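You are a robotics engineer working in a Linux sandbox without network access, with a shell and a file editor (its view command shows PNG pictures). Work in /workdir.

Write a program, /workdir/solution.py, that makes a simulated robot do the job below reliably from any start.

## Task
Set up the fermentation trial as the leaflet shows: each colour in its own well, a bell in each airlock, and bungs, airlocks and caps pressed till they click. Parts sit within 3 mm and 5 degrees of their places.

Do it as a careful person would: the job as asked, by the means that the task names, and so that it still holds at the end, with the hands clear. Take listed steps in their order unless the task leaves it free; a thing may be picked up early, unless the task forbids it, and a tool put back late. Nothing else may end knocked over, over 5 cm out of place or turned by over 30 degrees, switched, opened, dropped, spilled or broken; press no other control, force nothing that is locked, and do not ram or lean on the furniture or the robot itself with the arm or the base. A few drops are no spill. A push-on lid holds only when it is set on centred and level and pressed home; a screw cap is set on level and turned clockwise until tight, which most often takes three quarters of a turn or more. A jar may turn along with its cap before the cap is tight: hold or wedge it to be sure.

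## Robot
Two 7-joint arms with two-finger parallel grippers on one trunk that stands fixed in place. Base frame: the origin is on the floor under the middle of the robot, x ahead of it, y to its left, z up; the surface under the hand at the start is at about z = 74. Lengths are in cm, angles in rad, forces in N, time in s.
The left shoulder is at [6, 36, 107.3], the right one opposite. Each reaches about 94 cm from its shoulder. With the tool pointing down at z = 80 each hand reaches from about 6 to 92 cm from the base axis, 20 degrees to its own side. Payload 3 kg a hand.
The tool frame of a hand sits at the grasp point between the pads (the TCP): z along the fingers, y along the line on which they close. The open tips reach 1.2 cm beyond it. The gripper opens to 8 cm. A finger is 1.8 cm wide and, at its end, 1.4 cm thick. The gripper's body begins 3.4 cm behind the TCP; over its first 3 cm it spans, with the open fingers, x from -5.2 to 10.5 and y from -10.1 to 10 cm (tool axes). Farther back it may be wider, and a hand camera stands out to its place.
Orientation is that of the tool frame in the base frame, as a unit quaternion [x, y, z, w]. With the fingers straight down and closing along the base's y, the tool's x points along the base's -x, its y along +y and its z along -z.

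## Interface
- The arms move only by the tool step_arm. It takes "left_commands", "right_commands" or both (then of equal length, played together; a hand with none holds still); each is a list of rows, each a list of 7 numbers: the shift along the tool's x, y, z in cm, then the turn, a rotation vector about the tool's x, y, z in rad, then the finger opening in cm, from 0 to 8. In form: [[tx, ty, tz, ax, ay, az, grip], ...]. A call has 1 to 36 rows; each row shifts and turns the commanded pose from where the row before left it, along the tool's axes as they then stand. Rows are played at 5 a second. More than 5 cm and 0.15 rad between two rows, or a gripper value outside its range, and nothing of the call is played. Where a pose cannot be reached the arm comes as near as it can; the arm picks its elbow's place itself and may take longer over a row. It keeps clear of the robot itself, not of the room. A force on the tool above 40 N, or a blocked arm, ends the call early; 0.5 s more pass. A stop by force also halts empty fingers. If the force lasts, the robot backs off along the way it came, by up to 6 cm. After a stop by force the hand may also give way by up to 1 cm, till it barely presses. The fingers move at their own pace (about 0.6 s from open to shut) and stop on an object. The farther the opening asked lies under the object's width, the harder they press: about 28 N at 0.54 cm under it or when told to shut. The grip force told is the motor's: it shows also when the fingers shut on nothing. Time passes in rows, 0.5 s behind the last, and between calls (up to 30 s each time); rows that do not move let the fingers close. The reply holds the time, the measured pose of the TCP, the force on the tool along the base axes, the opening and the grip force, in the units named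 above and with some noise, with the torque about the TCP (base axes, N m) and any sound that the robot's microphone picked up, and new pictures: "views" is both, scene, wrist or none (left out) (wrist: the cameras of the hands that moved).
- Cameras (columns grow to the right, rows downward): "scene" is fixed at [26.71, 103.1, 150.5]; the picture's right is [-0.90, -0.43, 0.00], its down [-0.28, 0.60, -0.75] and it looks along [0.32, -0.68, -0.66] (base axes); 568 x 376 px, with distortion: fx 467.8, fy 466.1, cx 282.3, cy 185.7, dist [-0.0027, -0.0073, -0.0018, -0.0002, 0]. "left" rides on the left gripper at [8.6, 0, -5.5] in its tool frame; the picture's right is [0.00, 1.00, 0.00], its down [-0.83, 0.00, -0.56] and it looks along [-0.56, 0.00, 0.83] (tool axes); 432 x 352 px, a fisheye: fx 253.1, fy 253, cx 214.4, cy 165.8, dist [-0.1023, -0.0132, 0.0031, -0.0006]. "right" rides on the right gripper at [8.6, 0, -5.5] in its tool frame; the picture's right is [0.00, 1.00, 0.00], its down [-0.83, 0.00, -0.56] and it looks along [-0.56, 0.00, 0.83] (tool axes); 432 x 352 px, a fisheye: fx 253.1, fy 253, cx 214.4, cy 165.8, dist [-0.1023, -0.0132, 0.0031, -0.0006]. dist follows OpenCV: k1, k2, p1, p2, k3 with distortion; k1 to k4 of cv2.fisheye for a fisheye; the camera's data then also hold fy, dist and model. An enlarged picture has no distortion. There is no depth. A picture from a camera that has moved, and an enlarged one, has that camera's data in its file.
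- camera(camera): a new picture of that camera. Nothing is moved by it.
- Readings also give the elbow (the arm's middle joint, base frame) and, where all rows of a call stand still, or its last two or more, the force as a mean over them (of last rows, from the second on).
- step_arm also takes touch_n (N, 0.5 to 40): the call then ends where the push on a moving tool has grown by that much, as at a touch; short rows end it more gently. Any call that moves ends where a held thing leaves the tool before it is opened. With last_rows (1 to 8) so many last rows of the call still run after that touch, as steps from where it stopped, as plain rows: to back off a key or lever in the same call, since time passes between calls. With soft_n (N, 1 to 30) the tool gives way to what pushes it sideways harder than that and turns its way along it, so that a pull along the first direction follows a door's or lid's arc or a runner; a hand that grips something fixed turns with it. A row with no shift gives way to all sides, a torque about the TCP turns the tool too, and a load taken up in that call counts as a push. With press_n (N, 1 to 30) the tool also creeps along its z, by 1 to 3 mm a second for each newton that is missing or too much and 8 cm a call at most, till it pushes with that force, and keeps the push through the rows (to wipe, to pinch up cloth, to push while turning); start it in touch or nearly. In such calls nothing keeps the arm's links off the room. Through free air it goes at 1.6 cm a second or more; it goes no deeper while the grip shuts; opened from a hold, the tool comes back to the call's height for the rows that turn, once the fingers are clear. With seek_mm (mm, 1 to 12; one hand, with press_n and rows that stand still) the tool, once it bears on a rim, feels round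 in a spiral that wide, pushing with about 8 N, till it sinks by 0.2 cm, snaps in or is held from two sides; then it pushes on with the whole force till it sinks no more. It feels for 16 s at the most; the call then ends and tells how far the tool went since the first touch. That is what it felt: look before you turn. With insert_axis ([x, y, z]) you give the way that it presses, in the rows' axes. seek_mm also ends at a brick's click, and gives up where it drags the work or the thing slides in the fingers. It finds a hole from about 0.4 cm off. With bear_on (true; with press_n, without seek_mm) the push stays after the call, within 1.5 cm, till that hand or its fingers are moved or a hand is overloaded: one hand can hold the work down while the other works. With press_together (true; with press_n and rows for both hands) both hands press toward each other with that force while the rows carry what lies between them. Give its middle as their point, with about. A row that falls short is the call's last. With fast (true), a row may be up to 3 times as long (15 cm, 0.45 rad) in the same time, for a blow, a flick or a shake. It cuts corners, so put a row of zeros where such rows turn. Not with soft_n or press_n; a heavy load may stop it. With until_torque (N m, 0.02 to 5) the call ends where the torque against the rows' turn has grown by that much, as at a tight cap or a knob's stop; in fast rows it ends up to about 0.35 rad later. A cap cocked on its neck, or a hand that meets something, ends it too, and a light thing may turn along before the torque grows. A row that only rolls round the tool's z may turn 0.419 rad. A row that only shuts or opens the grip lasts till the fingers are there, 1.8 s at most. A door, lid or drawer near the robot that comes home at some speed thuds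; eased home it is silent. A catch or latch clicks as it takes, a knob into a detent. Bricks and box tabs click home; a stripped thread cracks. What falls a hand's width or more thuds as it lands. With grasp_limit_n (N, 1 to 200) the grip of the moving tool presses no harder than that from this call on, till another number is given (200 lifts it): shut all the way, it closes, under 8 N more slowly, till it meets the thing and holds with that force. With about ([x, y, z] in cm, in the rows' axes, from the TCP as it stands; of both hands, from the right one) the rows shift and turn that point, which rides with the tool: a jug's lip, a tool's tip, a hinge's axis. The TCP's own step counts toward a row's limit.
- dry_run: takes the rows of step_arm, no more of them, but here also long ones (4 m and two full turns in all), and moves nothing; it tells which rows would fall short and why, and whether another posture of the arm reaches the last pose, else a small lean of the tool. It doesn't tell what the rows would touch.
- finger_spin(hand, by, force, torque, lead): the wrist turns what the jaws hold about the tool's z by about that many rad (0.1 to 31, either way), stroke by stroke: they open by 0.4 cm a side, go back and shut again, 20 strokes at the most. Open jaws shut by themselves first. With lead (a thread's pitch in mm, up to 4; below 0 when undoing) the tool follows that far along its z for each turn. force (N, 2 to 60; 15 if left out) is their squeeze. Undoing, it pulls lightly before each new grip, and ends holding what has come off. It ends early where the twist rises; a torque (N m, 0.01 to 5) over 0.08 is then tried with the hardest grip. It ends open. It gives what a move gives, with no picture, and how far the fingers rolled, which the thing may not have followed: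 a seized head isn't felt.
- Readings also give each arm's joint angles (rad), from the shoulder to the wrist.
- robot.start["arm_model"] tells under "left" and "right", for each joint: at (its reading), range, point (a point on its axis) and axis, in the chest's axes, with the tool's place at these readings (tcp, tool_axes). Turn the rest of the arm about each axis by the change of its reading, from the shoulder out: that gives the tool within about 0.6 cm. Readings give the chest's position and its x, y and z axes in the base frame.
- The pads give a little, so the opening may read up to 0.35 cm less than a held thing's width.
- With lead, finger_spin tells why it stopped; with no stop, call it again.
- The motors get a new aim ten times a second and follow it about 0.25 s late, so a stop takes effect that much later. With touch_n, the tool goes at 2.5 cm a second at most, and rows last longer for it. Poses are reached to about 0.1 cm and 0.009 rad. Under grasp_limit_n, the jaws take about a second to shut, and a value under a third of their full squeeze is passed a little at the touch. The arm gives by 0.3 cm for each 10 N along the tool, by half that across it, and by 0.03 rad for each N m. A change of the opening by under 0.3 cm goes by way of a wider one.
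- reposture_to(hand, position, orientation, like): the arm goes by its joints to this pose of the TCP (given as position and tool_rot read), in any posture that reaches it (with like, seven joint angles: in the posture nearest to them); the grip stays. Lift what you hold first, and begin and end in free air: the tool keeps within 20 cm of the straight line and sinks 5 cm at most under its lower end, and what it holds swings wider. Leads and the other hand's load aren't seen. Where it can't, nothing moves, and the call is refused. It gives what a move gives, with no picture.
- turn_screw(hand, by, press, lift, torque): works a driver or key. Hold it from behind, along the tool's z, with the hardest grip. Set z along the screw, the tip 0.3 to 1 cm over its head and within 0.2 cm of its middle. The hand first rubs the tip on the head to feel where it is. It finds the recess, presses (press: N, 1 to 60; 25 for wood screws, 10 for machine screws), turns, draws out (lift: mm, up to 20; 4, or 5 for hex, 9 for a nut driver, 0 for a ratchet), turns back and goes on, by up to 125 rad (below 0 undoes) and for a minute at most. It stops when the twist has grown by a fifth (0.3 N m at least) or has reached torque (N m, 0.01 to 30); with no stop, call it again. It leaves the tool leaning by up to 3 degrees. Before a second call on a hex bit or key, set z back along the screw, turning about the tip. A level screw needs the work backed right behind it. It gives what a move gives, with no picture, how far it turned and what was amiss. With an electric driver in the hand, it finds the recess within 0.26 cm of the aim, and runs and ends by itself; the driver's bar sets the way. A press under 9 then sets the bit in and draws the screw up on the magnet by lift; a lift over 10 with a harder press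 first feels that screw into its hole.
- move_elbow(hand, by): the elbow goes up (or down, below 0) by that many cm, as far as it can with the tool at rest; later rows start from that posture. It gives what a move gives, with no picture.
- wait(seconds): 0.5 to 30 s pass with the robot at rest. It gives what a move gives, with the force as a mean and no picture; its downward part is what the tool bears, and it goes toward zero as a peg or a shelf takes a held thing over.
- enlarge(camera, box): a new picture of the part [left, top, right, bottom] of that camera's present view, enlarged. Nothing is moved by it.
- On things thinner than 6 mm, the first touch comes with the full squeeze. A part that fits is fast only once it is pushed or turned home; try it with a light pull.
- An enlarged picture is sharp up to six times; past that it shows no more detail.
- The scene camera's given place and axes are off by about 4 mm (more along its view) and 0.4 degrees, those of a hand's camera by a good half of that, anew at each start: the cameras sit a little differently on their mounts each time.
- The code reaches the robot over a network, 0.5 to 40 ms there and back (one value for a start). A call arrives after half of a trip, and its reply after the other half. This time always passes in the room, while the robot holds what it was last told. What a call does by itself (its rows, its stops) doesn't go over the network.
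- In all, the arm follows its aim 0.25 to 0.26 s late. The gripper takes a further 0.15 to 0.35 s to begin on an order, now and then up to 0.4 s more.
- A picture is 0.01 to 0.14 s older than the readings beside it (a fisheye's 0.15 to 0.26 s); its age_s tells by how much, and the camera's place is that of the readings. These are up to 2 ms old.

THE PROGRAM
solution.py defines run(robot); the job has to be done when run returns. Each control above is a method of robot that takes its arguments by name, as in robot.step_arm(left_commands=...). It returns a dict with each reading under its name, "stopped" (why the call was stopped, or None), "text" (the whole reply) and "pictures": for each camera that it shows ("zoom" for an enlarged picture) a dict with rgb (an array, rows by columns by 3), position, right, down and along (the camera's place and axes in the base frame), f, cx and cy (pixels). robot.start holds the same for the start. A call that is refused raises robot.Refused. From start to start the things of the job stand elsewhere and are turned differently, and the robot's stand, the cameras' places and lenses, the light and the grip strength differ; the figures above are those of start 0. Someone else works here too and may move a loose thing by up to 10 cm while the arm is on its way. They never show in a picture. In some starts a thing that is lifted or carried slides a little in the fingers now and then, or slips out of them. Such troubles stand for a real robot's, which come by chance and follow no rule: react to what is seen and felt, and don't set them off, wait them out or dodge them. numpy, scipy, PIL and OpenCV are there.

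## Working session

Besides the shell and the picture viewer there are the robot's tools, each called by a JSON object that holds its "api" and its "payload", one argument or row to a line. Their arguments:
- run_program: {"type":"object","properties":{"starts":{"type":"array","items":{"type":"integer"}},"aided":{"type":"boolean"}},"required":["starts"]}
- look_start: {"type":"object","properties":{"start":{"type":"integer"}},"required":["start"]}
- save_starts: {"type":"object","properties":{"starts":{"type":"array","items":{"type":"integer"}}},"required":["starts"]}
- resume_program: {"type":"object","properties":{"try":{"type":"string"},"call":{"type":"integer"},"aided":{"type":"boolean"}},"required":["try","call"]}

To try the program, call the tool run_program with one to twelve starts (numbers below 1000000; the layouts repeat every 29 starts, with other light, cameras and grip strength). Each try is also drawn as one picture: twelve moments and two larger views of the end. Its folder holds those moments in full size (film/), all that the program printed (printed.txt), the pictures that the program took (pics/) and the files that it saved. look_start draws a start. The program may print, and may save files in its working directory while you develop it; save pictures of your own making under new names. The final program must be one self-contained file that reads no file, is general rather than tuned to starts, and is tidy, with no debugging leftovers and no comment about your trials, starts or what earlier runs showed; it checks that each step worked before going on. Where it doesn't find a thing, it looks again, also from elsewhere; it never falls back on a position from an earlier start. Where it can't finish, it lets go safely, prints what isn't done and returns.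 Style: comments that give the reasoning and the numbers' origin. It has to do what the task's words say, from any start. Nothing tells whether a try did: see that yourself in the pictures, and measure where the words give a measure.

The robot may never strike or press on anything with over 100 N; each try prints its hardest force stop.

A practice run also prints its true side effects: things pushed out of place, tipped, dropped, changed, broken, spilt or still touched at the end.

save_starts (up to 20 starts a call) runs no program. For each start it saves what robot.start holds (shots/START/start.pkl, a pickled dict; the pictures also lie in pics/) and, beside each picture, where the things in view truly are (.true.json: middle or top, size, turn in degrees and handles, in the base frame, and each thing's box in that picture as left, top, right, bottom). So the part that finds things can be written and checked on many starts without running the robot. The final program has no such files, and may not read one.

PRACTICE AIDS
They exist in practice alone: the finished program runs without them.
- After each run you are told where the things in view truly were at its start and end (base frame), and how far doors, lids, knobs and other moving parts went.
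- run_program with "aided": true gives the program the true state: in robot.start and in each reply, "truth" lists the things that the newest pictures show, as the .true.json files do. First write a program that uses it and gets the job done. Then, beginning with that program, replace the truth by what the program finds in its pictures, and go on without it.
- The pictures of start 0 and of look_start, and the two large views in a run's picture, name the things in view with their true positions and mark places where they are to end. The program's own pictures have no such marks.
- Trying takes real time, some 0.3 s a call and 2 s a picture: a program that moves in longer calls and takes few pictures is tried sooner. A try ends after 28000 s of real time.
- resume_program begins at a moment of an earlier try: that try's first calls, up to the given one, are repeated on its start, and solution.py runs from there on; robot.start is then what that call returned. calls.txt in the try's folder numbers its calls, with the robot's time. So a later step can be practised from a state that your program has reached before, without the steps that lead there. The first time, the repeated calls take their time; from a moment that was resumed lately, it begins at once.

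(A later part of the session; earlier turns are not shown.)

```bash
cd /workdir/dev; cat src/00_model.py src/40_arm.py
```

```text
"""Sets up the fermentation trial: bottles, neck plate, bungs, airlocks, bells and caps.

The hand cameras survey the table and are calibrated on the block's rings.  Each part is
then measured at close range, picked up, measured again in the fingers together with its
seat, lowered by touch and checked.  Lengths are in cm, forces in N, angles in rad unless
named as degrees; a pose is a 4 x 4 matrix.
"""
import contextlib
import copy
import itertools
import re
from collections import Counter, namedtuple

import cv2
import numpy as np
from scipy import ndimage
from scipy.spatial.transform import Rotation


# ---------------------------------------------------------------- poses

def shift(x=0.0, y=0.0, z=0.0):
    pose = np.eye(4)
    pose[:3, 3] = x, y, z
    return pose


def motion(position, rotation_vector):
    pose = shift(*position)
    pose[:3, :3] = Rotation.from_rotvec(rotation_vector).as_matrix()
    return pose


def turn(axis, degrees):
    return motion((0, 0, 0), np.radians(degrees) * np.eye(3)["xyz".index(axis)])


def carry(pose, points):
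    """Points given in the frame of a pose (or of a stack of poses), in the outer frame."""
    return points @ np.swapaxes(pose[..., :3, :3], -1, -2) + pose[..., None, :3, 3]


def local(pose, points):
    return (points - pose[:3, 3]) @ pose[:3, :3]


def rotation_vector(pose):
    return Rotation.from_matrix(pose[..., :3, :3]).as_rotvec()


def norm(vectors):
    return np.linalg.norm(vectors, axis=-1)


def unit(vectors):
    return vectors / np.maximum(norm(vectors), 1e-9)[..., None]


def dot(a, b):
    return (a * b).sum(-1)


def circle(count):
    angle = np.arange(count) * 2 * np.pi / count
    return np.stack([np.cos(angle), np.sin(angle), np.zeros(count)], 1)


UP = np.array([0.0, 0.0, 1.0])
FINGERS_DOWN = turn("y", 180)


# ---------------------------------------------------------------- the things
# Sizes of the kit are measured in calibrated close-ups.  A thing's frame lies in the
# middle of its underside, z up, x along its length.

TABLE_Z = 74.0  # given with the task

# What a pixel can show.  TINT stands for a part's own colour, CLEAR for see-through plastic.
WOOD, RED, GREEN, BLUE, YELLOW, PALE, DARK, HIDDEN, TINT, CLEAR = range(10)
COLOUR_NAMES = {RED: "red", GREEN: "green", BLUE: "blue", YELLOW: "yellow"}

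# Round parts: (radius, height, material of the face that begins there), bottom to top.
PROFILES = {
    "bottle": [(0, 0, DARK), (2.63, 0, DARK), (2.8, 0.3, DARK), (2.81, 3.38, TINT),
               (2.81, 6.42, DARK), (2.8, 6.6, DARK), (2.55, 7.7, DARK), (1.565, 9.1, DARK),
               (1.565, 11.75, DARK), (0, 11.75, DARK)],
    "bung": [(0, 0, TINT), (1.04, 0, TINT), (1.24, 1.6, TINT), (1.647, 1.6, TINT),
             (1.647, 3.1, TINT), (0, 3.1, TINT)],
    "airlock": [(0, 0, TINT), (0.39, 0, TINT), (0.42, 2.17, CLEAR), (1.67, 2.17, TINT),
                (1.66, 3.35, CLEAR), (1.64, 7.35, CLEAR), (1.37, 7.35, CLEAR), (0, 7.35, CLEAR)],
    "bell": [(0, 0, TINT), (1.12, 0, TINT), (1.12, 2.77, TINT), (1.0, 2.89, TINT), (0, 2.89, TINT)],
    "cap": [(0, 0, TINT), (2.055, 0, TINT), (2.05, 1.27, TINT), (1.92, 1.4, TINT), (0, 1.4, TINT)],
}
PROFILES = {kind: np.array(profile) for kind, profile in PROFILES.items()}
MOUTHS = {"bell": 0.82, "cap": 1.72}       # radius of the opening underneath

WELLS = (-8.5, 0.0, 8.5)       # along the block; the plate's neck holes match them
PINS = (-14.2, 14.2)
BLOCK_TOP = 3.0
RING = (3.135, 3.785)          # inner and outer radius of the colour ring round a well
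PLATE = (15.7, 2.75, 0.8)      # half length, half width, thickness
NECK_HOLE, PIN_HOLE = 2.01, 0.43
STAND_TOP = 1.6
SHEET = turn("x", 60)          # the leaflet leans back by 30 degrees

# A box whose upright edges are rounded; with full rounding it is a cylinder.
Solid = namedtuple("Solid", "pose half rounding")


def box(x, y, z):
    spans = np.array([x, y, z], float)
    return Solid(shift(*spans.mean(1)), np.ptp(spans, axis=1) / 2, 0.0)


def cylinder(radius, bottom, top, x=0.0):
    return box((x - radius, x + radius), (-radius, radius), (bottom, top))._replace(rounding=radius)


def placed(pose, solids):
    return [solid._replace(pose=pose @ solid.pose) for solid in solids]


def distance(solid, points):
    """How far points lie outside a solid (0 inside it)."""
    over = np.abs(local(solid.pose, points)) - solid.half
    side = np.hypot(np.maximum(over[..., 0] + solid.rounding, 0),
                    np.maximum(over[..., 1] + solid.rounding, 0)) - solid.rounding
    return np.hypot(np.maximum(side, 0), np.maximum(over[..., 2], 0))


def blocked(solids, eye, rays, margin, reach=np.inf):
    """Which rays from the eye pass within margin of a solid before they have gone reach."""
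    hit = np.zeros(rays.shape[:-1], bool)
    for solid in solids:
        origin, along = local(solid.pose, eye), rays @ solid.pose[:3, :3] + 1e-9
        first, second = ((side * (solid.half + margin) - origin) / along for side in (-1, 1))
        enter = np.maximum(np.minimum(first, second).max(-1), 0)
        leave = np.minimum(np.maximum(first, second).min(-1), reach)
        crossing = (leave > enter) & ~hit
        steps = np.linspace(enter[crossing], leave[crossing], 9, axis=-1)[..., None]
        hit[crossing] = distance(solid, eye + rays[crossing][:, None] * steps).min(-1) <= margin
    return hit


SOLIDS = {
    "bottle": [cylinder(2.8, 0, 7.6), cylinder(2.2, 7.6, 8.7), cylinder(1.6, 8.7, 11.75)],
    "bung": [cylinder(1.2, 0, 1.6), cylinder(1.65, 1.6, 3.1)],
    "airlock": [cylinder(0.43, 0, 2.2), cylinder(1.65, 2.2, 7.35)],
    "bell": [cylinder(1.12, 0, 2.9)],
    "cap": [cylinder(2.06, 0, 1.4)],
    "plate": [box((-15.7, 15.7), (-2.75, 2.75), (0, 0.8))],
    "stand": [box((-11.8, 11.8), (-3.8, 3.8), (0, STAND_TOP))],
    "block": [box((-16, 16), (-4.4, 4.4), (0, BLOCK_TOP))] + [cylinder(0.8, 3, 11.8, x) for x in PINS],
    "canopy": [box((0, 130), (-110, 110), (-20, 0))],     # all below a level, as if it were full
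    "rack": [box((-9.5, 9.5), (-3.3, 3.3), (0, 0.8)), box((-9.5, 9.5), (-2.1, 2.1), (0, 3.3))],
    # The leaflet's frame lies on its lower edge, y to the back; behind it are its prop and the wall.
    "leaflet": placed(SHEET, [box((-21.3, 21.3), (0, 30.5), (-25, 0))])
    + [box((-90, 90), (20, 40), (0, 80))],
}


class Thing:
    def __init__(self, kind, colour=None, pose=None):
        self.kind, self.colour, self.pose = kind, colour, pose
        self.rings = ()     # of the block: the wells' colours
        self.score = 0.0    # how well it matched the pictures when it was found
        self.examined = False

    def __str__(self):
        return f"{COLOUR_NAMES[self.colour]} {self.kind}" if self.colour else self.kind

    def at(self, pose):
        twin = copy.copy(self)
        twin.pose = pose
        return twin

    def solids(self):
        return placed(self.pose, SOLIDS[self.kind])

    def height(self):
        return max(solid.pose[2, 3] + solid.half[2] for solid in SOLIDS[self.kind])

    def middle(self):
        return (self.pose @ shift(z=self.height() / 2))[:3, 3]

    def upright(self):
        return self.pose[2, 2] > 0.7

    def lying(self):
        return abs(self.pose[2, 2]) <= 0.7

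    def inverted(self):
        return self.pose[2, 2] < -0.7

    def turned(self, rotation):
        """The pose after a turn about its middle, in its own axes."""
        return self.pose @ shift(z=self.height() / 2) @ rotation @ shift(z=-self.height() / 2)


def resting(kind, attitude, heading=0.0):
    """Pose of a round part that rests on the table with its middle over the origin."""
    radius, height, _ = PROFILES[kind].max(0)
    tip, middle = {"upright": (0, height / 2), "lying": (90, radius), "inverted": (180, height / 2)}[attitude]
    return shift(z=TABLE_Z + middle) @ turn("z", heading) @ turn("y", tip) @ shift(z=-height / 2)


# ---------------------------------------------------------------- the hand (tool frame)
# From the task's figures, narrowed where the scene camera shows the hand to be slimmer.

TIP, FINGER_HALF_WIDTH = 1.2, 0.9
HAND_BODY = [box((-3.2, 3.2), (-10.3, 10.3), (-15.5, -3.4)),
             box((-5.4, -3.0), (-3.0, 3.0), (-15.5, -5.0)),     # cable
             box((3.0, 11.7), (-1.8, 1.8), (-12.0, -4.3))]      # camera
CAMERA_PLACE = np.array([8.6, 0.0, -5.5])
CAMERA_SIGHT = np.array([-0.56, 0.0, 0.83])


def finger_solids(opening):
    pad = opening / 2
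    return [box((-wide, wide), (side * pad, side * (pad + thick)), span)
            for side in (-1, 1)
            for wide, thick, span in ((FINGER_HALF_WIDTH, 1.4, (-1.0, TIP)), (1.05, 2.65, (-3.7, -1.0)))]


# ---------------------------------------------------------------- reach and clearance

# Link lengths and joint ranges, from the robot's arm model.
UPPER_ARM, FOREARM, WRIST_OFFSET, WRIST_TO_TCP = 32.66, 39.27, 8.8, 20.7
FOREARM_KINK = np.radians(12.1)       # between the line elbow-wrist and the fifth joint's axis
ELBOW_KINK = np.radians(14.6)         # between the line shoulder-elbow and the third joint's axis
LONGEST = 71.6                        # shoulder to wrist; the arm is quite straight at 71.9
BEND_RANGE, ROLL_RANGE = (-0.576, 3.124), (-3.648, 2.077)      # joints 6 and 7
LINK_RADIUS = 6.0
FORK = 7.0                            # the forearm reaches the wrist this far to its inner side

Posture = namedtuple("Posture", "strain roll wrist elbow inward")


def shoulder(side):
    return np.array([6.0, 36.0 * side, 107.3])


def ramp(value, start, end):
    """0 up to start, growing to 1 at end and infinite beyond."""
    share = np.maximum((value - start) / (end - start), 0)
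    return np.where(share > 1, np.inf, share ** 2)


def postures(side, tools):
    """The easiest posture of the left (side 1) or right (-1) arm for each tool pose.

    Each angle of the last joint fixes the wrist's place, and with it the elbow's.  Strain
    grows near the arm's limits and with an elbow swung aside; it is infinite out of reach.
    """
    roll = np.linspace(ROLL_RANGE[0] + 0.1, ROLL_RANGE[1] - 0.1, 111)[:, None]
    x, y, z, tcp = (tools[:, None, :3, i] for i in range(4))
    offset = -np.cos(roll) * x - side * np.sin(roll) * y
    wrist = tcp - WRIST_TO_TCP * z - WRIST_OFFSET * offset
    line = wrist - shoulder(side)
    length, line = norm(line), unit(line)
    spread = np.arccos(np.clip((FOREARM ** 2 + length ** 2 - UPPER_ARM ** 2) / (2 * FOREARM * length), -1, 1))
    ratio = np.cos(spread + FOREARM_KINK) / np.hypot(dot(z, line), dot(offset, line))
    bend = np.arctan2(dot(offset, line), dot(z, line)) - np.arccos(np.clip(ratio, -1, 1))
    axis = np.cos(bend)[..., None] * z + np.sin(bend)[..., None] * offset
    raised = unit(line * dot(axis, line)[..., None] - axis)
    swing = np.arccos(np.clip(dot(raised, unit(UP - line * line[..., 2:])), -1, 1))
    strain = (np.where(ratio > 1, np.inf, 0) + 3 * ramp(swing, 0, 1.1) + 2 * ramp(length, 67, LONGEST)
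              + ramp(-length, -36, -26) + 2 * ramp(-bend, -0.5, -BEND_RANGE[0] - 0.15)
              + ramp(np.abs(roll[:, 0] - np.mean(ROLL_RANGE)), 2.3, 2.8))
    elbow = wrist + FOREARM * (np.sin(spread)[..., None] * raised - np.cos(spread)[..., None] * line)
    best = np.arange(len(tools)), strain.argmin(1)
    return Posture(strain[best], roll[best[1], 0], wrist[best], elbow[best], side * np.cross(z, offset)[best])


def surface(solids, spacing):
    """Points spread over the faces of solids."""
    clouds = []
    for solid in solids:
        axes = [np.linspace(-1, 1, int(np.ceil(2 * half / spacing)) + 1) for half in solid.half]
        grid = np.stack(np.meshgrid(*axes), -1).reshape(-1, 3)
        points = grid[np.abs(grid).max(1) == 1] * solid.half
        if solid.rounding:
            points[:, :2] = unit(points[:, :2]) * np.minimum(norm(points[:, :2]), solid.rounding)[:, None]
        clouds.append(carry(solid.pose, points))
    return np.vstack(clouds)


BODY_POINTS = surface(HAND_BODY, 1.4)
AMPLE = 4.0     # room beyond this is of no interest
LEEWAY = 1.8    # room for a moving hand, which lags behind its aim


def clearance(points, things):
    """Least distance to the things, up to AMPLE, for each of a stack of point clouds."""
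    centres = points.mean(1)
    radii = norm(points - centres[:, None]).max(1)
    room = np.full(len(points), AMPLE)
    for solid in (solid for thing in things for solid in thing.solids()):
        near = distance(solid, centres) < radii + room
        if near.any():
            room[near] = np.minimum(room[near], distance(solid, points[near]).min(1))
    return room


def arm_clearance(tools, posture, things):
    """Room around the hand's body, the wrist and the forearm."""
    body = carry(tools, BODY_POINTS)
    flange = carry(tools, np.array([[0, 0, -17.0], [0, 0, -WRIST_TO_TCP - 2]]))
    forearm = np.linspace(posture.wrist, posture.elbow, 10, axis=1)
    links = np.concatenate([flange, forearm, forearm[:, :6] + FORK * posture.inward[:, None]], 1)
    room = np.minimum(body[..., 2].min(1), links[..., 2].min(1) - LINK_RADIUS) - TABLE_Z
    for solid in (solid for thing in things for solid in thing.solids()):
        room = np.minimum(room, distance(solid, links).min(1) - LINK_RADIUS)
    return np.minimum(room, clearance(body, things))


def swing_and_twist(tool):
    """A tool's orientation as a lean of its axis (rotation vector) after a turn about the vertical."""
    axis = np.cross(-UP, tool[:3, 2])
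    swing = unit(axis) * np.arctan2(norm(axis), -tool[2, 2])
    rest = motion((0, 0, 0), -swing) @ tool @ FINGERS_DOWN
    return swing, np.degrees(np.arctan2(rest[1, 0], rest[0, 0]))


def crossings(side, start, end):
    """Paths from over start to over end, the low and direct ones first."""
    (swing_a, twist_a), (swing_b, twist_b) = swing_and_twist(start), swing_and_twist(end)
    short = (twist_b - twist_a + 180) % 360 - 180
    a, b = start[:3, 3], end[:3, 3]
    inward = unit(np.array([35, 25 * side, 0]) - (a + b) / 2 * [1, 1, 0])
    for bulge, rise in sorted(itertools.product((0, 10, 22), (0, 3, 6, 9, 13, 17, 22, 28)), key=sum):
        over_a, over_b = (np.r_[point[:2], max(point[2], min(a[2], b[2]) + rise)] for point in (a, b))
        for twist in (short, short - 360 * np.sign(short)):
            count = int(max(norm(over_b - over_a) / 3, abs(twist) / 8, norm(swing_b - swing_a) / 0.13, bulge)) + 2
            path = []
            for share in np.linspace(0, 1, count):
                place = over_a + share * (over_b - over_a) + inward * bulge * np.sin(np.pi * share)
                path.append(motion(place, swing_a + share * (swing_b - swing_a))
                            @ turn("z", twist_a + share * twist) @ FINGERS_DOWN)
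            yield np.array(path)


# ---------------------------------------------------------------- moving an arm

class Trouble(Exception):
    """A step went wrong; the job gets the hands clear and makes another attempt."""


class Changed(Trouble):
    """The table is no longer as it was last seen, so the job looks it over first."""


class Arm:
    def __init__(self, robot, name, sounds):
        self.robot, self.name, self.sounds = robot, name, sounds
        self.side = 1 if name == "left" else -1
        self.hub = shift(48, 25 * self.side, 108) @ FINGERS_DOWN       # open space before the shoulder
        self.camera = Camera()
        self.grip = 8.0
        self.held = None        # the held thing, its pose in the tool frame
        self.grasp = None       # how it was taken
        self._read(robot.start)
        self.first_view = self._view(robot.start["pictures"][name])
        # Rows add to the commanded pose, which the hand misses by some 0.05 cm and 0.004 rad,
        # anew in each call.  So that pose is estimated over several calls; doubt is the
        # variance of its place and turn in units of one such miss.
        self.command, self.doubt = self.tool, np.ones(2)

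    def _read(self, reply):
        self.reply = reply
        self.tool = motion(reply[f"{self.name}_position"],
                           Rotation.from_quat(reply[f"{self.name}_tool_rot"]).as_rotvec())
        self.opening = reply[f"{self.name}_opening"]
        self.joints = reply[f"{self.name}_joint angles"]
        self.roll = self.joints[6]

    def _call(self, control, **arguments):
        try:
            reply = getattr(self.robot, control)(**arguments)
        except self.robot.Refused as refusal:
            raise Trouble(f"{control} was refused: {refusal}") from refusal
        self.sounds.update(re.findall(r"\w+", reply.get("heard") or ""))
        return reply

    def _view(self, picture):
        load = placed(self.tool, self.held.solids()) if self.held else []
        return View(picture, self.camera, self.tool, self.opening, load)

    def play(self, poses, pace=4.8, **options):
        """Go through the poses at pace cm a row; returns why the arm stopped early, or None."""
        rows, last = [], self.command
        for pose in poses:
            spin = rotation_vector(np.linalg.inv(last) @ pose)
            way = pose[:3, 3] - last[:3, 3]
            count = max(1, int(np.ceil(max(norm(way) / pace, norm(spin) / 0.145))))
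            for _ in range(count):
                row = np.r_[way @ last[:3, :3], spin] / count
                last = last @ motion(row[:3], row[3:])
                rows.append((row, last))
        for first in range(0, len(rows), 36):
            batch = rows[first:first + 36]
            commands = {f"{self.name}_commands": [[*map(float, row), float(self.grip)] for row, _ in batch]}
            self._read(self._call("step_arm", views="none", **commands, **options))
            self._track(batch[-1][1], bool(self.reply["stopped"]) or "press_n" in options)
            if self.reply["stopped"]:
                return self.reply["stopped"]
        return None

    def _track(self, aimed, interrupted):
        travel = norm(aimed[:3, 3] - self.command[:3, 3])
        self.doubt = self.doubt + [0.05 + self.doubt[1] * (travel / 12) ** 2, 0.05]
        miss = np.linalg.inv(aimed) @ self.tool
        if interrupted or norm(miss[:3, 3]) > 0.5 or norm(rotation_vector(miss)) > 0.03:
            # Under load the hand gives, so only the next reading in free air can be trusted.
            self.command, self.doubt = self.tool, np.full(2, 30.0)
            return
        gain = self.doubt / (self.doubt + 1)
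        self.command = aimed @ motion(gain[0] * miss[:3, 3], gain[1] * rotation_vector(miss))
        self.doubt = gain

    def move(self, *poses, **options):
        """A move that nothing should stop."""
        stopped = self.play(poses, **options)
        if stopped or norm(self.tool[:3, 3] - poses[-1][:3, 3]) > 1.0:
            raise Trouble(f"the {self.name} arm stopped short")

    def rise(self, height):
        return self.play([shift(z=height) @ self.command], pace=1.5)

    def withdraw(self):
        """Rise a little, and come in from the edge of the reach, where no route can begin."""
        if self.tool[2, 3] < self.hub[2, 3] - 7:
            self.rise(5)
        if np.isinf(postures(self.side, self.command[None]).strain[0]):
            self.play([shift(*6 * unit((self.hub - self.command)[:3, 3])) @ self.command], touch_n=4)

        self.grip = min(opening, 8.0)
        self.play([self.command])

    def shut_on(self, part, grasp):
        self.set_grip(0.0)
        shut = self.opening
        if not -0.5 < shut - grasp.width < 0.4:     # the pads give by up to 0.35 cm
            self.set_grip(grasp.opening)
            raise Changed(f"the fingers shut to {shut} cm on the {part}")

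    def holding(self):
        """Whether the part is still between the fingers."""
        return self.opening > self.grasp.width - 0.9

    def load(self):
        """The held part in the base frame."""
        return self.held.at(self.tool @ self.held.pose)

    def push(self, forces):
        """Push down with each force in turn until something clicks; returns whether it did.

        A push pins the bottle to its well, and the hand's slightest sway then levers at the
        bung.  So the forces grow in small steps, at a pace that overshoots them by only 3 N.
        """
        snaps = self.sounds["snap"]
        for force in forces:
            # The hand gives by up to 0.09 cm for each newton.
            self.play([shift(z=-1.2 - 0.1 * force) @ self.command], pace=0.1, touch_n=force)
            if self.sounds["snap"] > snaps or (self.held and not self.holding()):
                break
        return self.sounds["snap"] > snaps

    def outline(self):
        """Points on the fingers and on what they hold, in the tool frame."""
        return surface(finger_solids(max(self.grip, self.opening)) + (self.held.solids() if self.held else []), 1.2)

    def route(self, target, things):
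        """Poses from over the hand to over the target that keep clear of the things; or None."""
        outline, tight = self.outline(), []
        for path in crossings(self.side, self.command, target):
            points = carry(path, outline)
            if points[..., 2].min() < TABLE_Z + 2.5:
                continue
            posture = postures(self.side, path)
            # The last joint has less than a full turn, so only one way round may be open.
            if np.isinf(posture.strain).any() or np.abs(np.diff(np.r_[self.roll, posture.roll])).max() > 1.0:
                continue
            room = np.minimum(clearance(points, things), arm_clearance(path, posture, things))
            if room.min() > LEEWAY:
                return list(path)
            # A grasp may leave less room than that, but near its stops the arm keeps to its path.
            from_ends = norm(path[:, None, :3, 3] - path[[0, -1], :3, 3]).min(1)
            spare = (room - np.minimum(0.6 + 0.15 * from_ends, LEEWAY)).min()
            if spare > 0:
                tight.append((spare, list(path)))
        return max(tight, key=lambda way: way[0])[1] if tight else None

    def travel(self, target, things, grip=None):
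        """Go to the target, by way of the hub if there is no direct route."""
        path = self.route(target, things)
        if path is None and all(norm((pose - self.hub)[:3, 3]) > 1 for pose in (self.command, target)):
            self.travel(self.hub, things)
            path = self.route(target, things)
        if path is None:
            raise Trouble(f"the {self.name} arm has no clear way")
        self.move(path[0], *path)       # a pause at the corner, which the lagging arm would cut
        self.raise_elbow()
        if path[-1][2, 3] > target[2, 3] + 0.01:
            self.move(target)
        if grip is not None and abs(grip - self.grip) > 0.05:
            self.set_grip(grip)

    def raise_elbow(self):
        """Left alone, the elbow drifts aside from move to move until the shoulder winds up."""
        if abs(self.joints[2]) < 0.45:      # from here the tool strays under 2 cm on the way back
            return
        posture = postures(self.side, self.command[None])
        wrist, elbow = (point[0] - shoulder(self.side) for point in (posture.wrist, posture.elbow))
        ahead = unit(wrist * [1, 1, 0])
        # With the elbow on top the third joint is at 0 and the first points at the wrist.
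        like = [-self.side * np.arctan2(ahead[1], ahead[0]), np.arctan2(dot(elbow, ahead), elbow[2]) - ELBOW_KINK,
                0.0, *self.joints[3:6], posture.roll[0]]
        with contextlib.suppress(Trouble):      # if refused, the posture stays as it is
            self._read(self._call(
                "reposture_to", hand=self.name, position=self.command[:3, 3].tolist(), like=[*map(float, like)],
                orientation=Rotation.from_matrix(self.command[:3, :3]).as_quat().tolist()))
            self._track(self.command, False)

    def settle(self):
        """Pictures are up to 0.26 s old and the arm creeps for a second after a move."""
        self._read(self._call("wait", seconds=1.0))

    def look(self):
        return self._view(self._call("camera", camera=self.name)["pictures"][self.name])

    def view_from(self, tool):
        """What the camera would have in sight with the hand there."""
        view = copy.copy(self.first_view)
        view.mount = tool @ np.linalg.inv(view.tool) @ view.mount
        view.hand = placed(tool, finger_solids(self.opening) + HAND_BODY[:1])
        return view

    def zoom(self, points, margin):
        """An enlarged picture of the square around the points, with margin cm to spare."""
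        view = self.view_from(self.tool)
        pixels = view.project(points)
        low, high = pixels.min(0), pixels.max(0)
        size = (high - low).max() + 2 * margin * view.scale(points.mean(0))
        size = np.clip(size, 72, 330)      # 72 px is the sharp limit, six times
        corner = np.clip((low + high - size) / 2, 0, view.size - size)
        area = [int(n) for n in (*corner, *(corner + size))]
        return self._view(self._call("enlarge", camera=self.name, box=area)["pictures"]["zoom"])
```

```bash
cd /workdir/dev; cat src/50_plan.py src/55_scene.py; cat x_log.py; cat cl.sh; ls ../runs | tail -15
```

```text
# ---------------------------------------------------------------- choosing grasps

# How each part goes in: what it sits on, the height of its seat over that thing's frame, how
# far above the seat it can first touch, the push at which it is felt to have arrived, and the
# further pushes until it clicks.  Bungs and airlocks click at about 6 N, caps at 11 to 16 N.
Joint = namedtuple("Joint", "base height entry touch pushes")
JOINTS = {
    "bottle": Joint("block", 0.8, 2.2, 4, ()),
    "plate": Joint("block", 9.8, 2.75, 7, ()),
    "bung": Joint("bottle", 10.15, 1.6, 5, (7, 11, 16)),
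    "airlock": Joint("bung", 0.93, 2.17, 4, (6, 9, 13)),
    "bell": Joint("airlock", 3.55, 3.8, 2.5, ()),
    "cap": Joint("airlock", 6.6, 0.8, 6, (11, 14, 17, 21)),
}

# Where the fingers take a round part: its width there, the middle of that stretch, and the
# lowest height that they may reach without touching what the part goes into.
Handle = namedtuple("Handle", "width middle lowest")
HANDLES = {
    "bottle": Handle(3.13, 10.5, 9.6),
    "bung": Handle(3.29, 2.35, 1.65),
    "airlock": Handle(3.28, 5.2, 4.8),
    "bell": Handle(2.24, 1.45, 1.65),
    "cap": Handle(4.1, 0.7, 0.27),
}
# How far the fingers reach along a part that stands on its head: they stay clear of the
# table, and the stem of an airlock stays clear of the palm.
FEET = {"bung": 2.83, "airlock": 3.9, "bell": 1.4, "cap": 1.13}

# pose: the tool in the part's frame; final: the part can be seated with this grasp.
Grasp = namedtuple("Grasp", "pose width opening cost final")
Move = namedtuple("Move", "cost arm grasp tool roll")
HOVER = 7.0     # from this far above a grasp the part is in the middle of the picture
BY_TOUCH = shift(z=0.3)     # a part is planned to end this far over the table; the rest is felt for


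def finger_reach(tilt):
    """How far below the TCP the fingers end when the tool is tilted about its closing line."""
    return TIP * np.cos(np.radians(tilt)) + FINGER_HALF_WIDTH * abs(np.sin(np.radians(tilt)))


def leaning(height, tilt, short=0.0):
    """A tool pose on a part's axis, or short of it.  A positive tilt raises the camera's side."""
    return shift(x=np.sign(tilt) * short, z=height) @ turn("y", tilt) @ FINGERS_DOWN


def plate_grasps(plate):
    # On its stand the thin plate can be gripped over its whole edge.
    lowest = 0.08 if plate.pose[2, 3] > TABLE_Z + 0.5 else 0.24
    grasps = [Grasp(leaning(lowest + finger_reach(tilt), tilt), 5.5, 7.3, (tilt / 15) ** 2, True) for tilt in (0, 10, 20)]
    # With a finger in a neck hole the hand can lean outwards and stays narrow across the
    # plate; that serves to fetch it from afar or from beside the block.
    for x, width, cost in ((4.25, 4.5, 1.0), (13.1, 5.2, 3.5)):
        for side, tilt in itertools.product((-1, 1), range(-20, 46, 5)):
            pose = shift(x=side * x) @ turn("z", 90) @ leaning(lowest + finger_reach(tilt), tilt, abs(tilt) / 120)
            grasps.append(Grasp(pose, width, width + 2.0, cost + (tilt / 25) ** 2, False))
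    return grasps


def grasps_of(part):
    """Tilting outwards and gripping with the very tips both add reach."""
    if part.kind == "plate":
        return plate_grasps(part)
    width, middle, lowest = HANDLES[part.kind]
    opening = width + 1.7
    if part.inverted() and part.kind in FEET:
        foot = shift(z=FEET[part.kind]) @ turn("x", 180)
        return [Grasp(foot @ leaning(finger_reach(tilt), tilt), width, opening, (tilt / 30) ** 2, False)
                for tilt in range(-20, 31, 10)]
    # A part that lies on the table is too low for the fingers to reach past its axis.
    # With the camera's side lowered, the picture tells less about depth.
    grasps = [Grasp(leaning(lowest + finger_reach(tilt), tilt, short), width, opening,
                    (tilt / 30) ** 2 + 0.4 * (tilt < 0) + 3 * short, True)
              for tilt in range(-70, 71, 5) for short, least in ((0, 0), (0.45, 25), (0.85, 50)) if abs(tilt) >= least]
    if part.lying():        # these serve to turn it on the table, so they reach down to neither end
        for side, tilt, short in itertools.product((-1, 1), range(45, 121, 15), (0, 0.55)):
            reach = 0.25 + finger_reach(min(tilt, 180 - tilt))
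            height = min(middle, part.height() - reach) if tilt > 90 else max(middle, reach * (tilt < 75))
            cost = 1 + ((tilt - 90) / 40) ** 2 + short
            grasps.append(Grasp(leaning(height, side * tilt, short), width, opening, cost, False))
    return grasps


def side_grasps(part):
    """Grasps for a seated bung or airlock from beside what it carries; they pass a cap on the way down."""
    height = {"bung": 2.5, "airlock": 4.3}[part.kind]
    return [Grasp(leaning(height, tilt, 0.85), HANDLES[part.kind].width, 5.8, 0, True) for tilt in (70, 75, 80, 90)]


def spins_of(part):
    """The turns about its own axis that leave a part as it is."""
    angles = np.radians(np.arange(0, 360, 180 if part.kind == "plate" else 6))
    return np.array([motion((0, 0, 0), angle * UP) for angle in angles])


def crowding(room, least):
    return np.where(room < least, np.inf, 1.5 / np.maximum(room, least) - 1.5 / AMPLE)


def rate_tools(arm, part, grasp, tools, things, straddled=()):
    """Cost of having the hand at each tool pose on the part, and the last joint's angle there."""
    posture = postures(arm.side, tools)
    cost = posture.strain + 0.3 * postures(arm.side, shift(z=HOVER) @ tools).strain
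    fingers = carry(tools, surface(finger_solids(grasp.opening), 0.9))
    cost[fingers[..., 2].min(1) < TABLE_Z + 0.15] = np.inf      # the hand misses its aim by 0.1 cm
    open_ = np.isfinite(cost)
    if open_.any():
        reachable = Posture(*(values[open_] for values in posture))
        # The least room allows for places known to 0.3 cm and for the spacing of the points.
        cost[open_] += crowding(arm_clearance(tools[open_], reachable, things + [part]), 0.8)
        beside = [thing for thing in things if thing not in straddled and (thing.kind, part.kind) != ("stand", "plate")]
        cost[open_] += 0.5 * crowding(clearance(fingers[open_], beside), 0.45)
    return cost, posture.roll


def best_move(arm, part, grasp, things, straddled=(), roll=None):
    """The best way round for this grasp on the part, or None; roll is the joint angle to stay near."""
    tools = part.pose @ spins_of(part) @ grasp.pose
    cost, rolls = rate_tools(arm, part, grasp, tools, things, straddled)
    cost += 0.12 * np.abs(rolls - (arm.roll if roll is None else roll))
    best = cost.argmin()
    return Move(cost[best], arm, grasp, tools[best], rolls[best]) if np.isfinite(cost[best]) else None


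def possible_picks(arms, part, things, final_only=False):
    """Ways to pick the part up, the best first; those far worse than an arm's best are left out."""
    grasps = sorted((grasp for grasp in grasps_of(part) if grasp.final or not final_only), key=lambda grasp: grasp.cost)
    picks = []
    for arm in arms:
        best = np.inf
        for grasp in grasps:
            move = grasp.cost < best + (2.5 if part.upright() else 8) and best_move(arm, part, grasp, things)
            if move:
                picks.append(move._replace(cost=move.cost + grasp.cost))
                best = min(best, picks[-1].cost)
    return sorted(picks, key=lambda move: move.cost)


def best_transfer(picks, put_for):
    """The best pick for which put_for finds a move to put the part down, with the cost of both."""
    best = None
    for pick in picks:
        if best and pick.cost > best.cost:
            break
        put = put_for(pick)
        if put and not (best and best.cost < pick.cost + put.cost):
            best = pick._replace(cost=pick.cost + put.cost)
    return best


def free_places(part, things, table):
    """Poses in which the part could rest on open table within easy reach, the best first."""
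    if part.kind == "plate":
        rests = [shift(z=TABLE_Z) @ turn("z", heading) for heading in range(0, 180, 30)]
    else:
        # An airlock stands on its thin stem, so a fallen one is not stood up again.
        rests = [resting(part.kind, "upright")] if part.upright() or part.kind != "airlock" else []
        if not part.upright():
            rests += [resting(part.kind, "lying", heading) for heading in range(0, 360, 45)]
    poses = np.array([shift(x, y) @ rest for x in range(34, 70, 4) for y in range(-44, 45, 4) for rest in rests])
    points = carry(poses, surface(SOLIDS[part.kind], 2.0))
    # Room is measured out to 12 cm, which is what the hand needs all round.
    room = np.min([distance(solid, points).min(1) for thing in things for solid in thing.solids()], 0)
    room = np.minimum(room, table.inside(points).min(1) - 2)
    merit = np.minimum(room, 12) - 0.12 * norm(poses[:, :2, 3] - [52, 0])
    return [part.at(poses[i]) for i in np.argsort(-merit) if room[i] > 3.5]


# ---------------------------------------------------------------- what is where

# A slot is a kind of part and the well that it belongs to; STEPS lists them in the leaflet's
# order.  The middle well comes first, while the hand still has room on both sides of it.
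STEPS = [[(kind, well) for well in ((1,) if kind == "plate" else (1, 0, 2))] for kind in JOINTS]
SLOTS = [slot for step in STEPS for slot in step]


class Scene:
    """What is known about the table, and the plans that follow from it."""

    def __init__(self, arms):
        self.arms = arms
        self.table = self.block = None
        self.fixtures = {}      # by kind: things that only have to be kept clear of
        self.loose = []         # parts on the table
        self.seated = {}        # parts in place, by slot
        self.complete = False   # whether the loose parts have been looked for

    def things(self, *but):
        every = [self.block, *self.fixtures.values(), *self.loose, *self.seated.values()]
        return [thing for thing in every if thing and thing not in but]

    def ceiling(self):
        """The level that the tallest loose part reaches, wherever it may have been put meanwhile."""
        tops = [surface(part.solids(), 5.0)[:, 2].max() for part in self.loose]
        return max(tops + [TABLE_Z if self.complete else TABLE_Z + Thing("bottle").height()])

    def obstacles(self):
        return self.things() + [Thing("canopy", pose=shift(z=self.ceiling() - 0.8))]

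    def hiding(self, thing):
        """What can hide a thing; an airlock's clear cup hides nothing of the bell in it."""
        return [other for other in self.things(thing) if (thing.kind, other.kind) != ("bell", "airlock")]

    def suits(self, part, slot):
        return part.kind == slot[0] and (part.kind in ("plate", "bell") or part.colour == self.block.rings[slot[1]])

    def slot_of(self, part):
        return next(slot for slot in SLOTS if slot not in self.seated and self.suits(part, slot))

    def name(self, slot):
        kind, well = slot
        if kind == "plate" or not self.block:
            return f"the {kind}"
        return f"the {kind} of the {COLOUR_NAMES[self.block.rings[well]]} well"

    def base_of(self, slot):
        return self.seated.get((JOINTS[slot[0]].base, slot[1]), self.block)

    def goal(self, slot):
        """The part of this slot as it will sit, built up from what is already there."""
        kind, well = slot
        joint = JOINTS[kind]
        if joint.base == "block":
            origin = (self.block.pose @ shift(x=WELLS[well]))[:3, 3]
        else:
            below = (joint.base, well)
            origin = (self.seated.get(below) or self.goal(below)).pose[:3, 3]
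        heading = np.degrees(np.arctan2(self.block.pose[1, 0], self.block.pose[0, 0]))
        colour = {"plate": None, "bell": YELLOW}.get(kind, self.block.rings[well])
        return Thing(kind, colour, shift(*origin) @ shift(z=joint.height) @ turn("z", heading))

    # ------------------------------------------------------------ finding

    def sharpen(self, thing, views):
        """Improve on the rough place of a big thing that rests level."""
        fit = Fit(thing, views, [0.6, 0.6, 0, 0, 0, 0.03], self.things(thing))
        thing.score = fit.support
        if fit.support > 0.4:
            thing.pose = fit.pose
        return fit.support > 0.4

    def locate_block(self, views):
        """Find the block, or follow it and all that it carries if it has been moved."""
        before = self.block and self.block.pose
        if self.block and self.sharpen(self.block, views):
            found = self.block
        else:
            found = find_block(views, self.table)
            if not found:
                raise Changed("the block is not in sight")
            self.block = self.block or found
            self.block.pose = found.pose if found.rings == self.block.rings else found.pose @ turn("z", 180)
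            self.sharpen(self.block, views)
        for part in self.seated.values():
            part.pose = self.block.pose @ np.linalg.inv(before) @ part.pose

    def count(self, part):
        """How many parts like this one are accounted for."""
        every = self.things() + [arm.held for arm in self.arms if arm.held]
        return sum((other.kind, other.colour) == (part.kind, part.colour) for other in every)

    def locate_big_things(self, views):
        self.loose, self.complete = [], False
        self.locate_block(views)
        if not self.count(Thing("plate")):
            plate = find_plate(views, [self.block, *self.seated.values()], self.table)
            if plate:
                self.sharpen(plate, views)
                self.loose.append(plate)
                if "stand" not in self.fixtures and plate.pose[2, 3] > TABLE_Z + STAND_TOP / 2:
                    self.fixtures["stand"] = Thing("stand", pose=shift(z=-STAND_TOP) @ plate.pose)
        for kind, find in (("leaflet", find_leaflet), ("rack", find_rack)):
            thing = find(views, self.things(self.fixtures.get(kind), self.fixtures.get("rack")), self.table)
            if thing:
                self.fixtures[kind] = thing
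                self.sharpen(thing, views)

    def admit(self, parts):
        """Take in those of the parts that are still missing."""
        for part in parts:
            if self.count(part) < (3 if part.kind == "bell" else 1) and all(
                    norm(part.middle() - other.middle()) > 2 for other in self.loose):
                self.loose.append(part)

    def locate(self, views):
        """Find anew all that is neither seated nor held; the big things first, as they hide the small."""
        before, vague = self.loose, []
        self.locate_big_things(views)
        for _ in range(2):      # a part that touches another shows once that one is known
            if len(self.loose) + len(self.seated) + sum(bool(arm.held) for arm in self.arms) < len(SLOTS):
                found = find_parts(views, self.things(), self.table)
                self.admit(part for part in found if part.score > 0.45)
                vague += found
        # A part that does not show clearly is first taken to be where the last survey saw it.
        self.admit(before + vague)
        self.complete = True

    # ------------------------------------------------------------ planning

    def at_turn_of(self, slot, part):
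        """The other things as they will stand when the slot's turn has come."""
        earlier = [other for step in STEPS[:list(JOINTS).index(slot[0])] for other in step if other not in self.seated]
        gone = [part] + [loose for loose in self.loose if any(self.suits(loose, other) for other in earlier)]
        return self.things(*gone) + [self.goal(other) for other in earlier]

    def release_pose(self, slot, grasp):
        """Where the part is let go: in its seat, but a bell with the fingers just over the airlock's rim."""
        goal = self.goal(slot)
        if goal.kind == "bell":
            lowest = carry(grasp.pose, surface(finger_solids(grasp.width), 2.0))[:, 2].min()
            goal.pose = shift(z=JOINTS["bell"].entry + 0.15 - lowest) @ goal.pose
        return goal

    def seat_move(self, arm, slot, grasp, things, roll=None):
        """Where the hand has to be to seat a part with this grasp; None if it cannot be."""
        goal = self.release_pose(slot, grasp)
        below = [thing for thing in things if thing.kind in PROFILES and goal.kind != "plate"
                 and norm((thing.pose - goal.pose)[:2, 3]) < 1]
        return best_move(arm, goal, grasp, things, below, roll) if grasp.final else None

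    def transfer(self, part, slot, things):
        """The best pick from which the part can be seated directly, or None."""
        return best_transfer(possible_picks(self.arms, part, things, final_only=True),
                             lambda pick: self.seat_move(pick.arm, slot, pick.grasp, things, pick.roll))

    def stand_up(self, part, things):
        """The best pick from which a lying part can be stood up on the spot, or None."""
        if not part.lying() or part.kind == "airlock":
            return None
        goal = part.at(BY_TOUCH @ shift(*part.middle()[:2]) @ resting(part.kind, "upright"))
        return best_transfer(possible_picks(self.arms, part, things),
                             lambda pick: best_move(pick.arm, goal, pick.grasp, things, roll=pick.roll))

    def relay(self, part, picks, slot):
        """A pick and a free place by way of which the part can reach its slot, or None."""
        things, plans = self.things(part), []
        for count, rest in enumerate(free_places(part, things, self.table)[:80]):
            if len(plans) > 4:
                break
            goal = rest.at(BY_TOUCH @ rest.pose)
            there = best_transfer(picks, lambda pick: best_move(pick.arm, goal, pick.grasp, things, roll=pick.roll))
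            onward = there and (self.transfer(rest, slot, self.at_turn_of(slot, part)) or self.stand_up(rest, things))
            if onward:
                plans.append((there.cost + onward.cost + 0.05 * count, there, rest))
        return min(plans, key=lambda plan: plan[0])[1:] if plans else None
# ---- development logging (not part of the final program)
import pickle as _pk, time as _time, traceback as _tb
_LOG=[]; _J=[None]
def _t(): return max(a.reply['time_s'] for a in _J[0].arms)
def _pv(v): return dict(pic={k:x for k,x in v.picture.items()},tool=v.tool,arm=[a.name for a in _J[0].arms if a.camera is v.camera][0],opening=v.opening_,corr=v.camera.correction,gain=v.camera.gain)
_vi=View.__init__
def _vinit(s,picture,camera,tool,opening,load=()): _vi(s,picture,camera,tool,opening,load); s.opening_=opening
View.__init__=_vinit
def _pt(t): return dict(kind=t.kind,colour=t.colour,pose=t.pose,rings=t.rings)
_fi=Fit.__init__
def _finit(s,thing,views,spread,others=(),frame=None,camera=None):
    _fi(s,thing,views,spread,others,frame,camera)
    who=_tb.extract_stack(limit=4); who=who[-3].name if who[-2].name=='measure' else who[-2].name
    if who not in('sharpen','fit_fallen') or (s.support<.6 and who=='sharpen') or (who=='fit_fallen' and s.support>.6): print(f'  [{len(_LOG)}] t{_t():.0f} {who} {thing} sup {s.support:.2f}/{s.samples} d {s.state[:3].round(2)} r {s.state[3:6].round(3)} at {s.thing.middle().round(2)}'+(f' cam {s.state[6:].round(3)}' if camera else ''))
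    _LOG.append(dict(type='fit',who=who,thing=_pt(thing),views=[_pv(v) for v in views] if who!='sharpen' else [],spread=spread,others=[_pt(o) for o in others],frame=frame,pose=s.pose,support=s.support,t=_t()))
Fit.__init__=_finit
_lo=Scene.locate
def _locate(s,views,*a,**k):
    _lo(s,views,*a,**k)
    print(f' [{len(_LOG)}] LOCATE',len(s.loose),' | '.join(f'{p} {p.middle()[:2].round(1)} {p.score:.2f}'+('' if p.pose[2,2]>.9 else f' axis{p.pose[:3,2].round(1)}') for p in s.loose))
    _LOG.append(dict(type='locate',views=[_pv(v) for v in views],things=[_pt(o) for o in s.things()],seated={k:_pt(v) for k,v in s.seated.items()}))
Scene.locate=_locate
_lk=Arm.look
def _look(s):
    v=_lk(s)
    if _tb.extract_stack(limit=2)[0].name!='tour': _LOG.append(dict(type='look',views=[_pv(v)],things=[_pt(o) for o in _J[0].scene.things()],t=_t()))
    return v
Arm.look=_look
_pl=Arm.play
def _play(s,poses,pace=4.8,**o):
    r=_pl(s,poses,pace,**o); rep=s.reply
    if o or r or rep.get('heard'): print(f'    t{_t():.0f} {s.name} {({k:v for k,v in o.items() if k!="insert_axis"})} left {(poses[-1][:3,3]-s.tool[:3,3]).round(2)} F {rep[s.name+"_contact_force"]} open {s.opening} heard {rep.get("heard")} stop {str(r)[:110]}')
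    if not r and norm(poses[-1][:3,3]-s.tool[:3,3])>0.6 and not o: print('    SHORT',s.name,'aim',poses[-1][:3,3].round(1),'pred',postures(s.side,s.tool[None]),[l for l in rep['text'].split('\n') if 'reach' in l or 'stopped' in l],rep[s.name+'_joint angles'])
    return r
Arm.play=_play
_pi=Job.pick
def _pick(s,part,move):
    g=move.grasp; print(f'PICK t{_t():.0f} {part} at {part.middle().round(1)} {move.arm.name} cost {move.cost:.1f} tilt {np.degrees(np.arctan2(g.pose[2,0],-g.pose[2,2])):.0f} off {g.pose[:2,3].round(2)} final {g.final} roll {move.roll:.1f}')
    _pi(s,part,move); print('    grip',move.arm.opening)
Job.pick=_pick
for _n in ('press_from_above','press_from_beside'):
    def _w(f,n):
        def g(s,slot): print(f'PRESS t{_t():.0f}',n,slot,dict(s.sounds)); return f(s,slot)
        return g
    setattr(Job,_n,_w(getattr(Job,_n),_n))
_ji=Job.__init__
def _jinit(s,robot): _J[0]=s; _ji(s,robot)
Job.__init__=_jinit
_run=run
def run(robot):
    np.set_printoptions(suppress=True,linewidth=250); t=_time.process_time()
    try: _run(robot)
    except Exception: print(_tb.format_exc()[-1500:])
    finally:
        for e in _LOG:
            for v in e['views']:
                if not isinstance(v['pic']['rgb'],bytes): v['pic']['rgb']=cv2.imencode('.jpg',v['pic']['rgb'],[1,97,cv2.IMWRITE_JPEG_SAMPLING_FACTOR,cv2.IMWRITE_JPEG_SAMPLING_FACTOR_444])[1].tobytes()
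        _pk.dump(_LOG,open('log.pkl','wb'))
        print(" "*1400)
        print('END seated',len(_J[0].scene.seated),'cpu',round(_time.process_time()-t))

ATTEMPTS=4
_rc=Job.recover
def _recover(s,tr):
    print(f'Trouble t{_t():.0f}',type(tr).__name__,tr); return _rc(s,tr)
Job.recover=_recover
_ex=Job.examine
def _examine(s,part):
    b=f'{part} {part.middle().round(1)} {part.pose[:3,2].round(2)} score {part.score:.2f}'; _ex(s,part)
    print(f'EXAMINE t{_t():.0f} [{len(_LOG)-1}]',b,'->',part.middle().round(2),part.pose[:3,2].round(2))
    tr=s.arms[0].robot.camera(camera='scene').get('truth',[])
    print('   truth',[(t['name'],t['centre'],t['tilt']) for t in tr if norm(np.array(t['centre'])-part.middle())<3])
Job.examine=_examine
_sd=Job.set_down
def _setdown(s,arm):
    h=arm.held; _sd(s,arm)
    if not arm.held: p=s.scene.loose[-1]; print(f'SETDOWN t{_t():.0f} {p} {p.middle().round(1)} {p.pose[:3,2].round(2)}')
Job.set_down=_setdown
_ho=Job.hand_over
def _hand(s,g):
    print(f'PRESS t{_t():.0f} HANDOVER',g.held,g.name); _ho(s,g); print('    grip',[(a.opening,a.reply[a.name+'_contact_force']) for a in s.arms])
Job.hand_over=_hand
#!/bin/bash
# condensed log
grep -E '^(PRESS|EXAMINE|SETDOWN|DROPPED|   truth|PICK|Trouble|The |Not |END|  \[|    t|    grip| \[|.*Error|<run)' /workdir/runs/$1*/printed.txt | tr -s ' ' | sed -E 's/stop stopped in row ([0-9]+).*/STOP\1/; s/heard None//; s/stop None//' | cut -c1-${2:-170}
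031_start41
031_start44
031_start45
035_start118
035_start122
035_start123
035_start125
035_start126
035_start129
035_start130
035_start132
035_start133
035_start145
035_start150
035_start158
```

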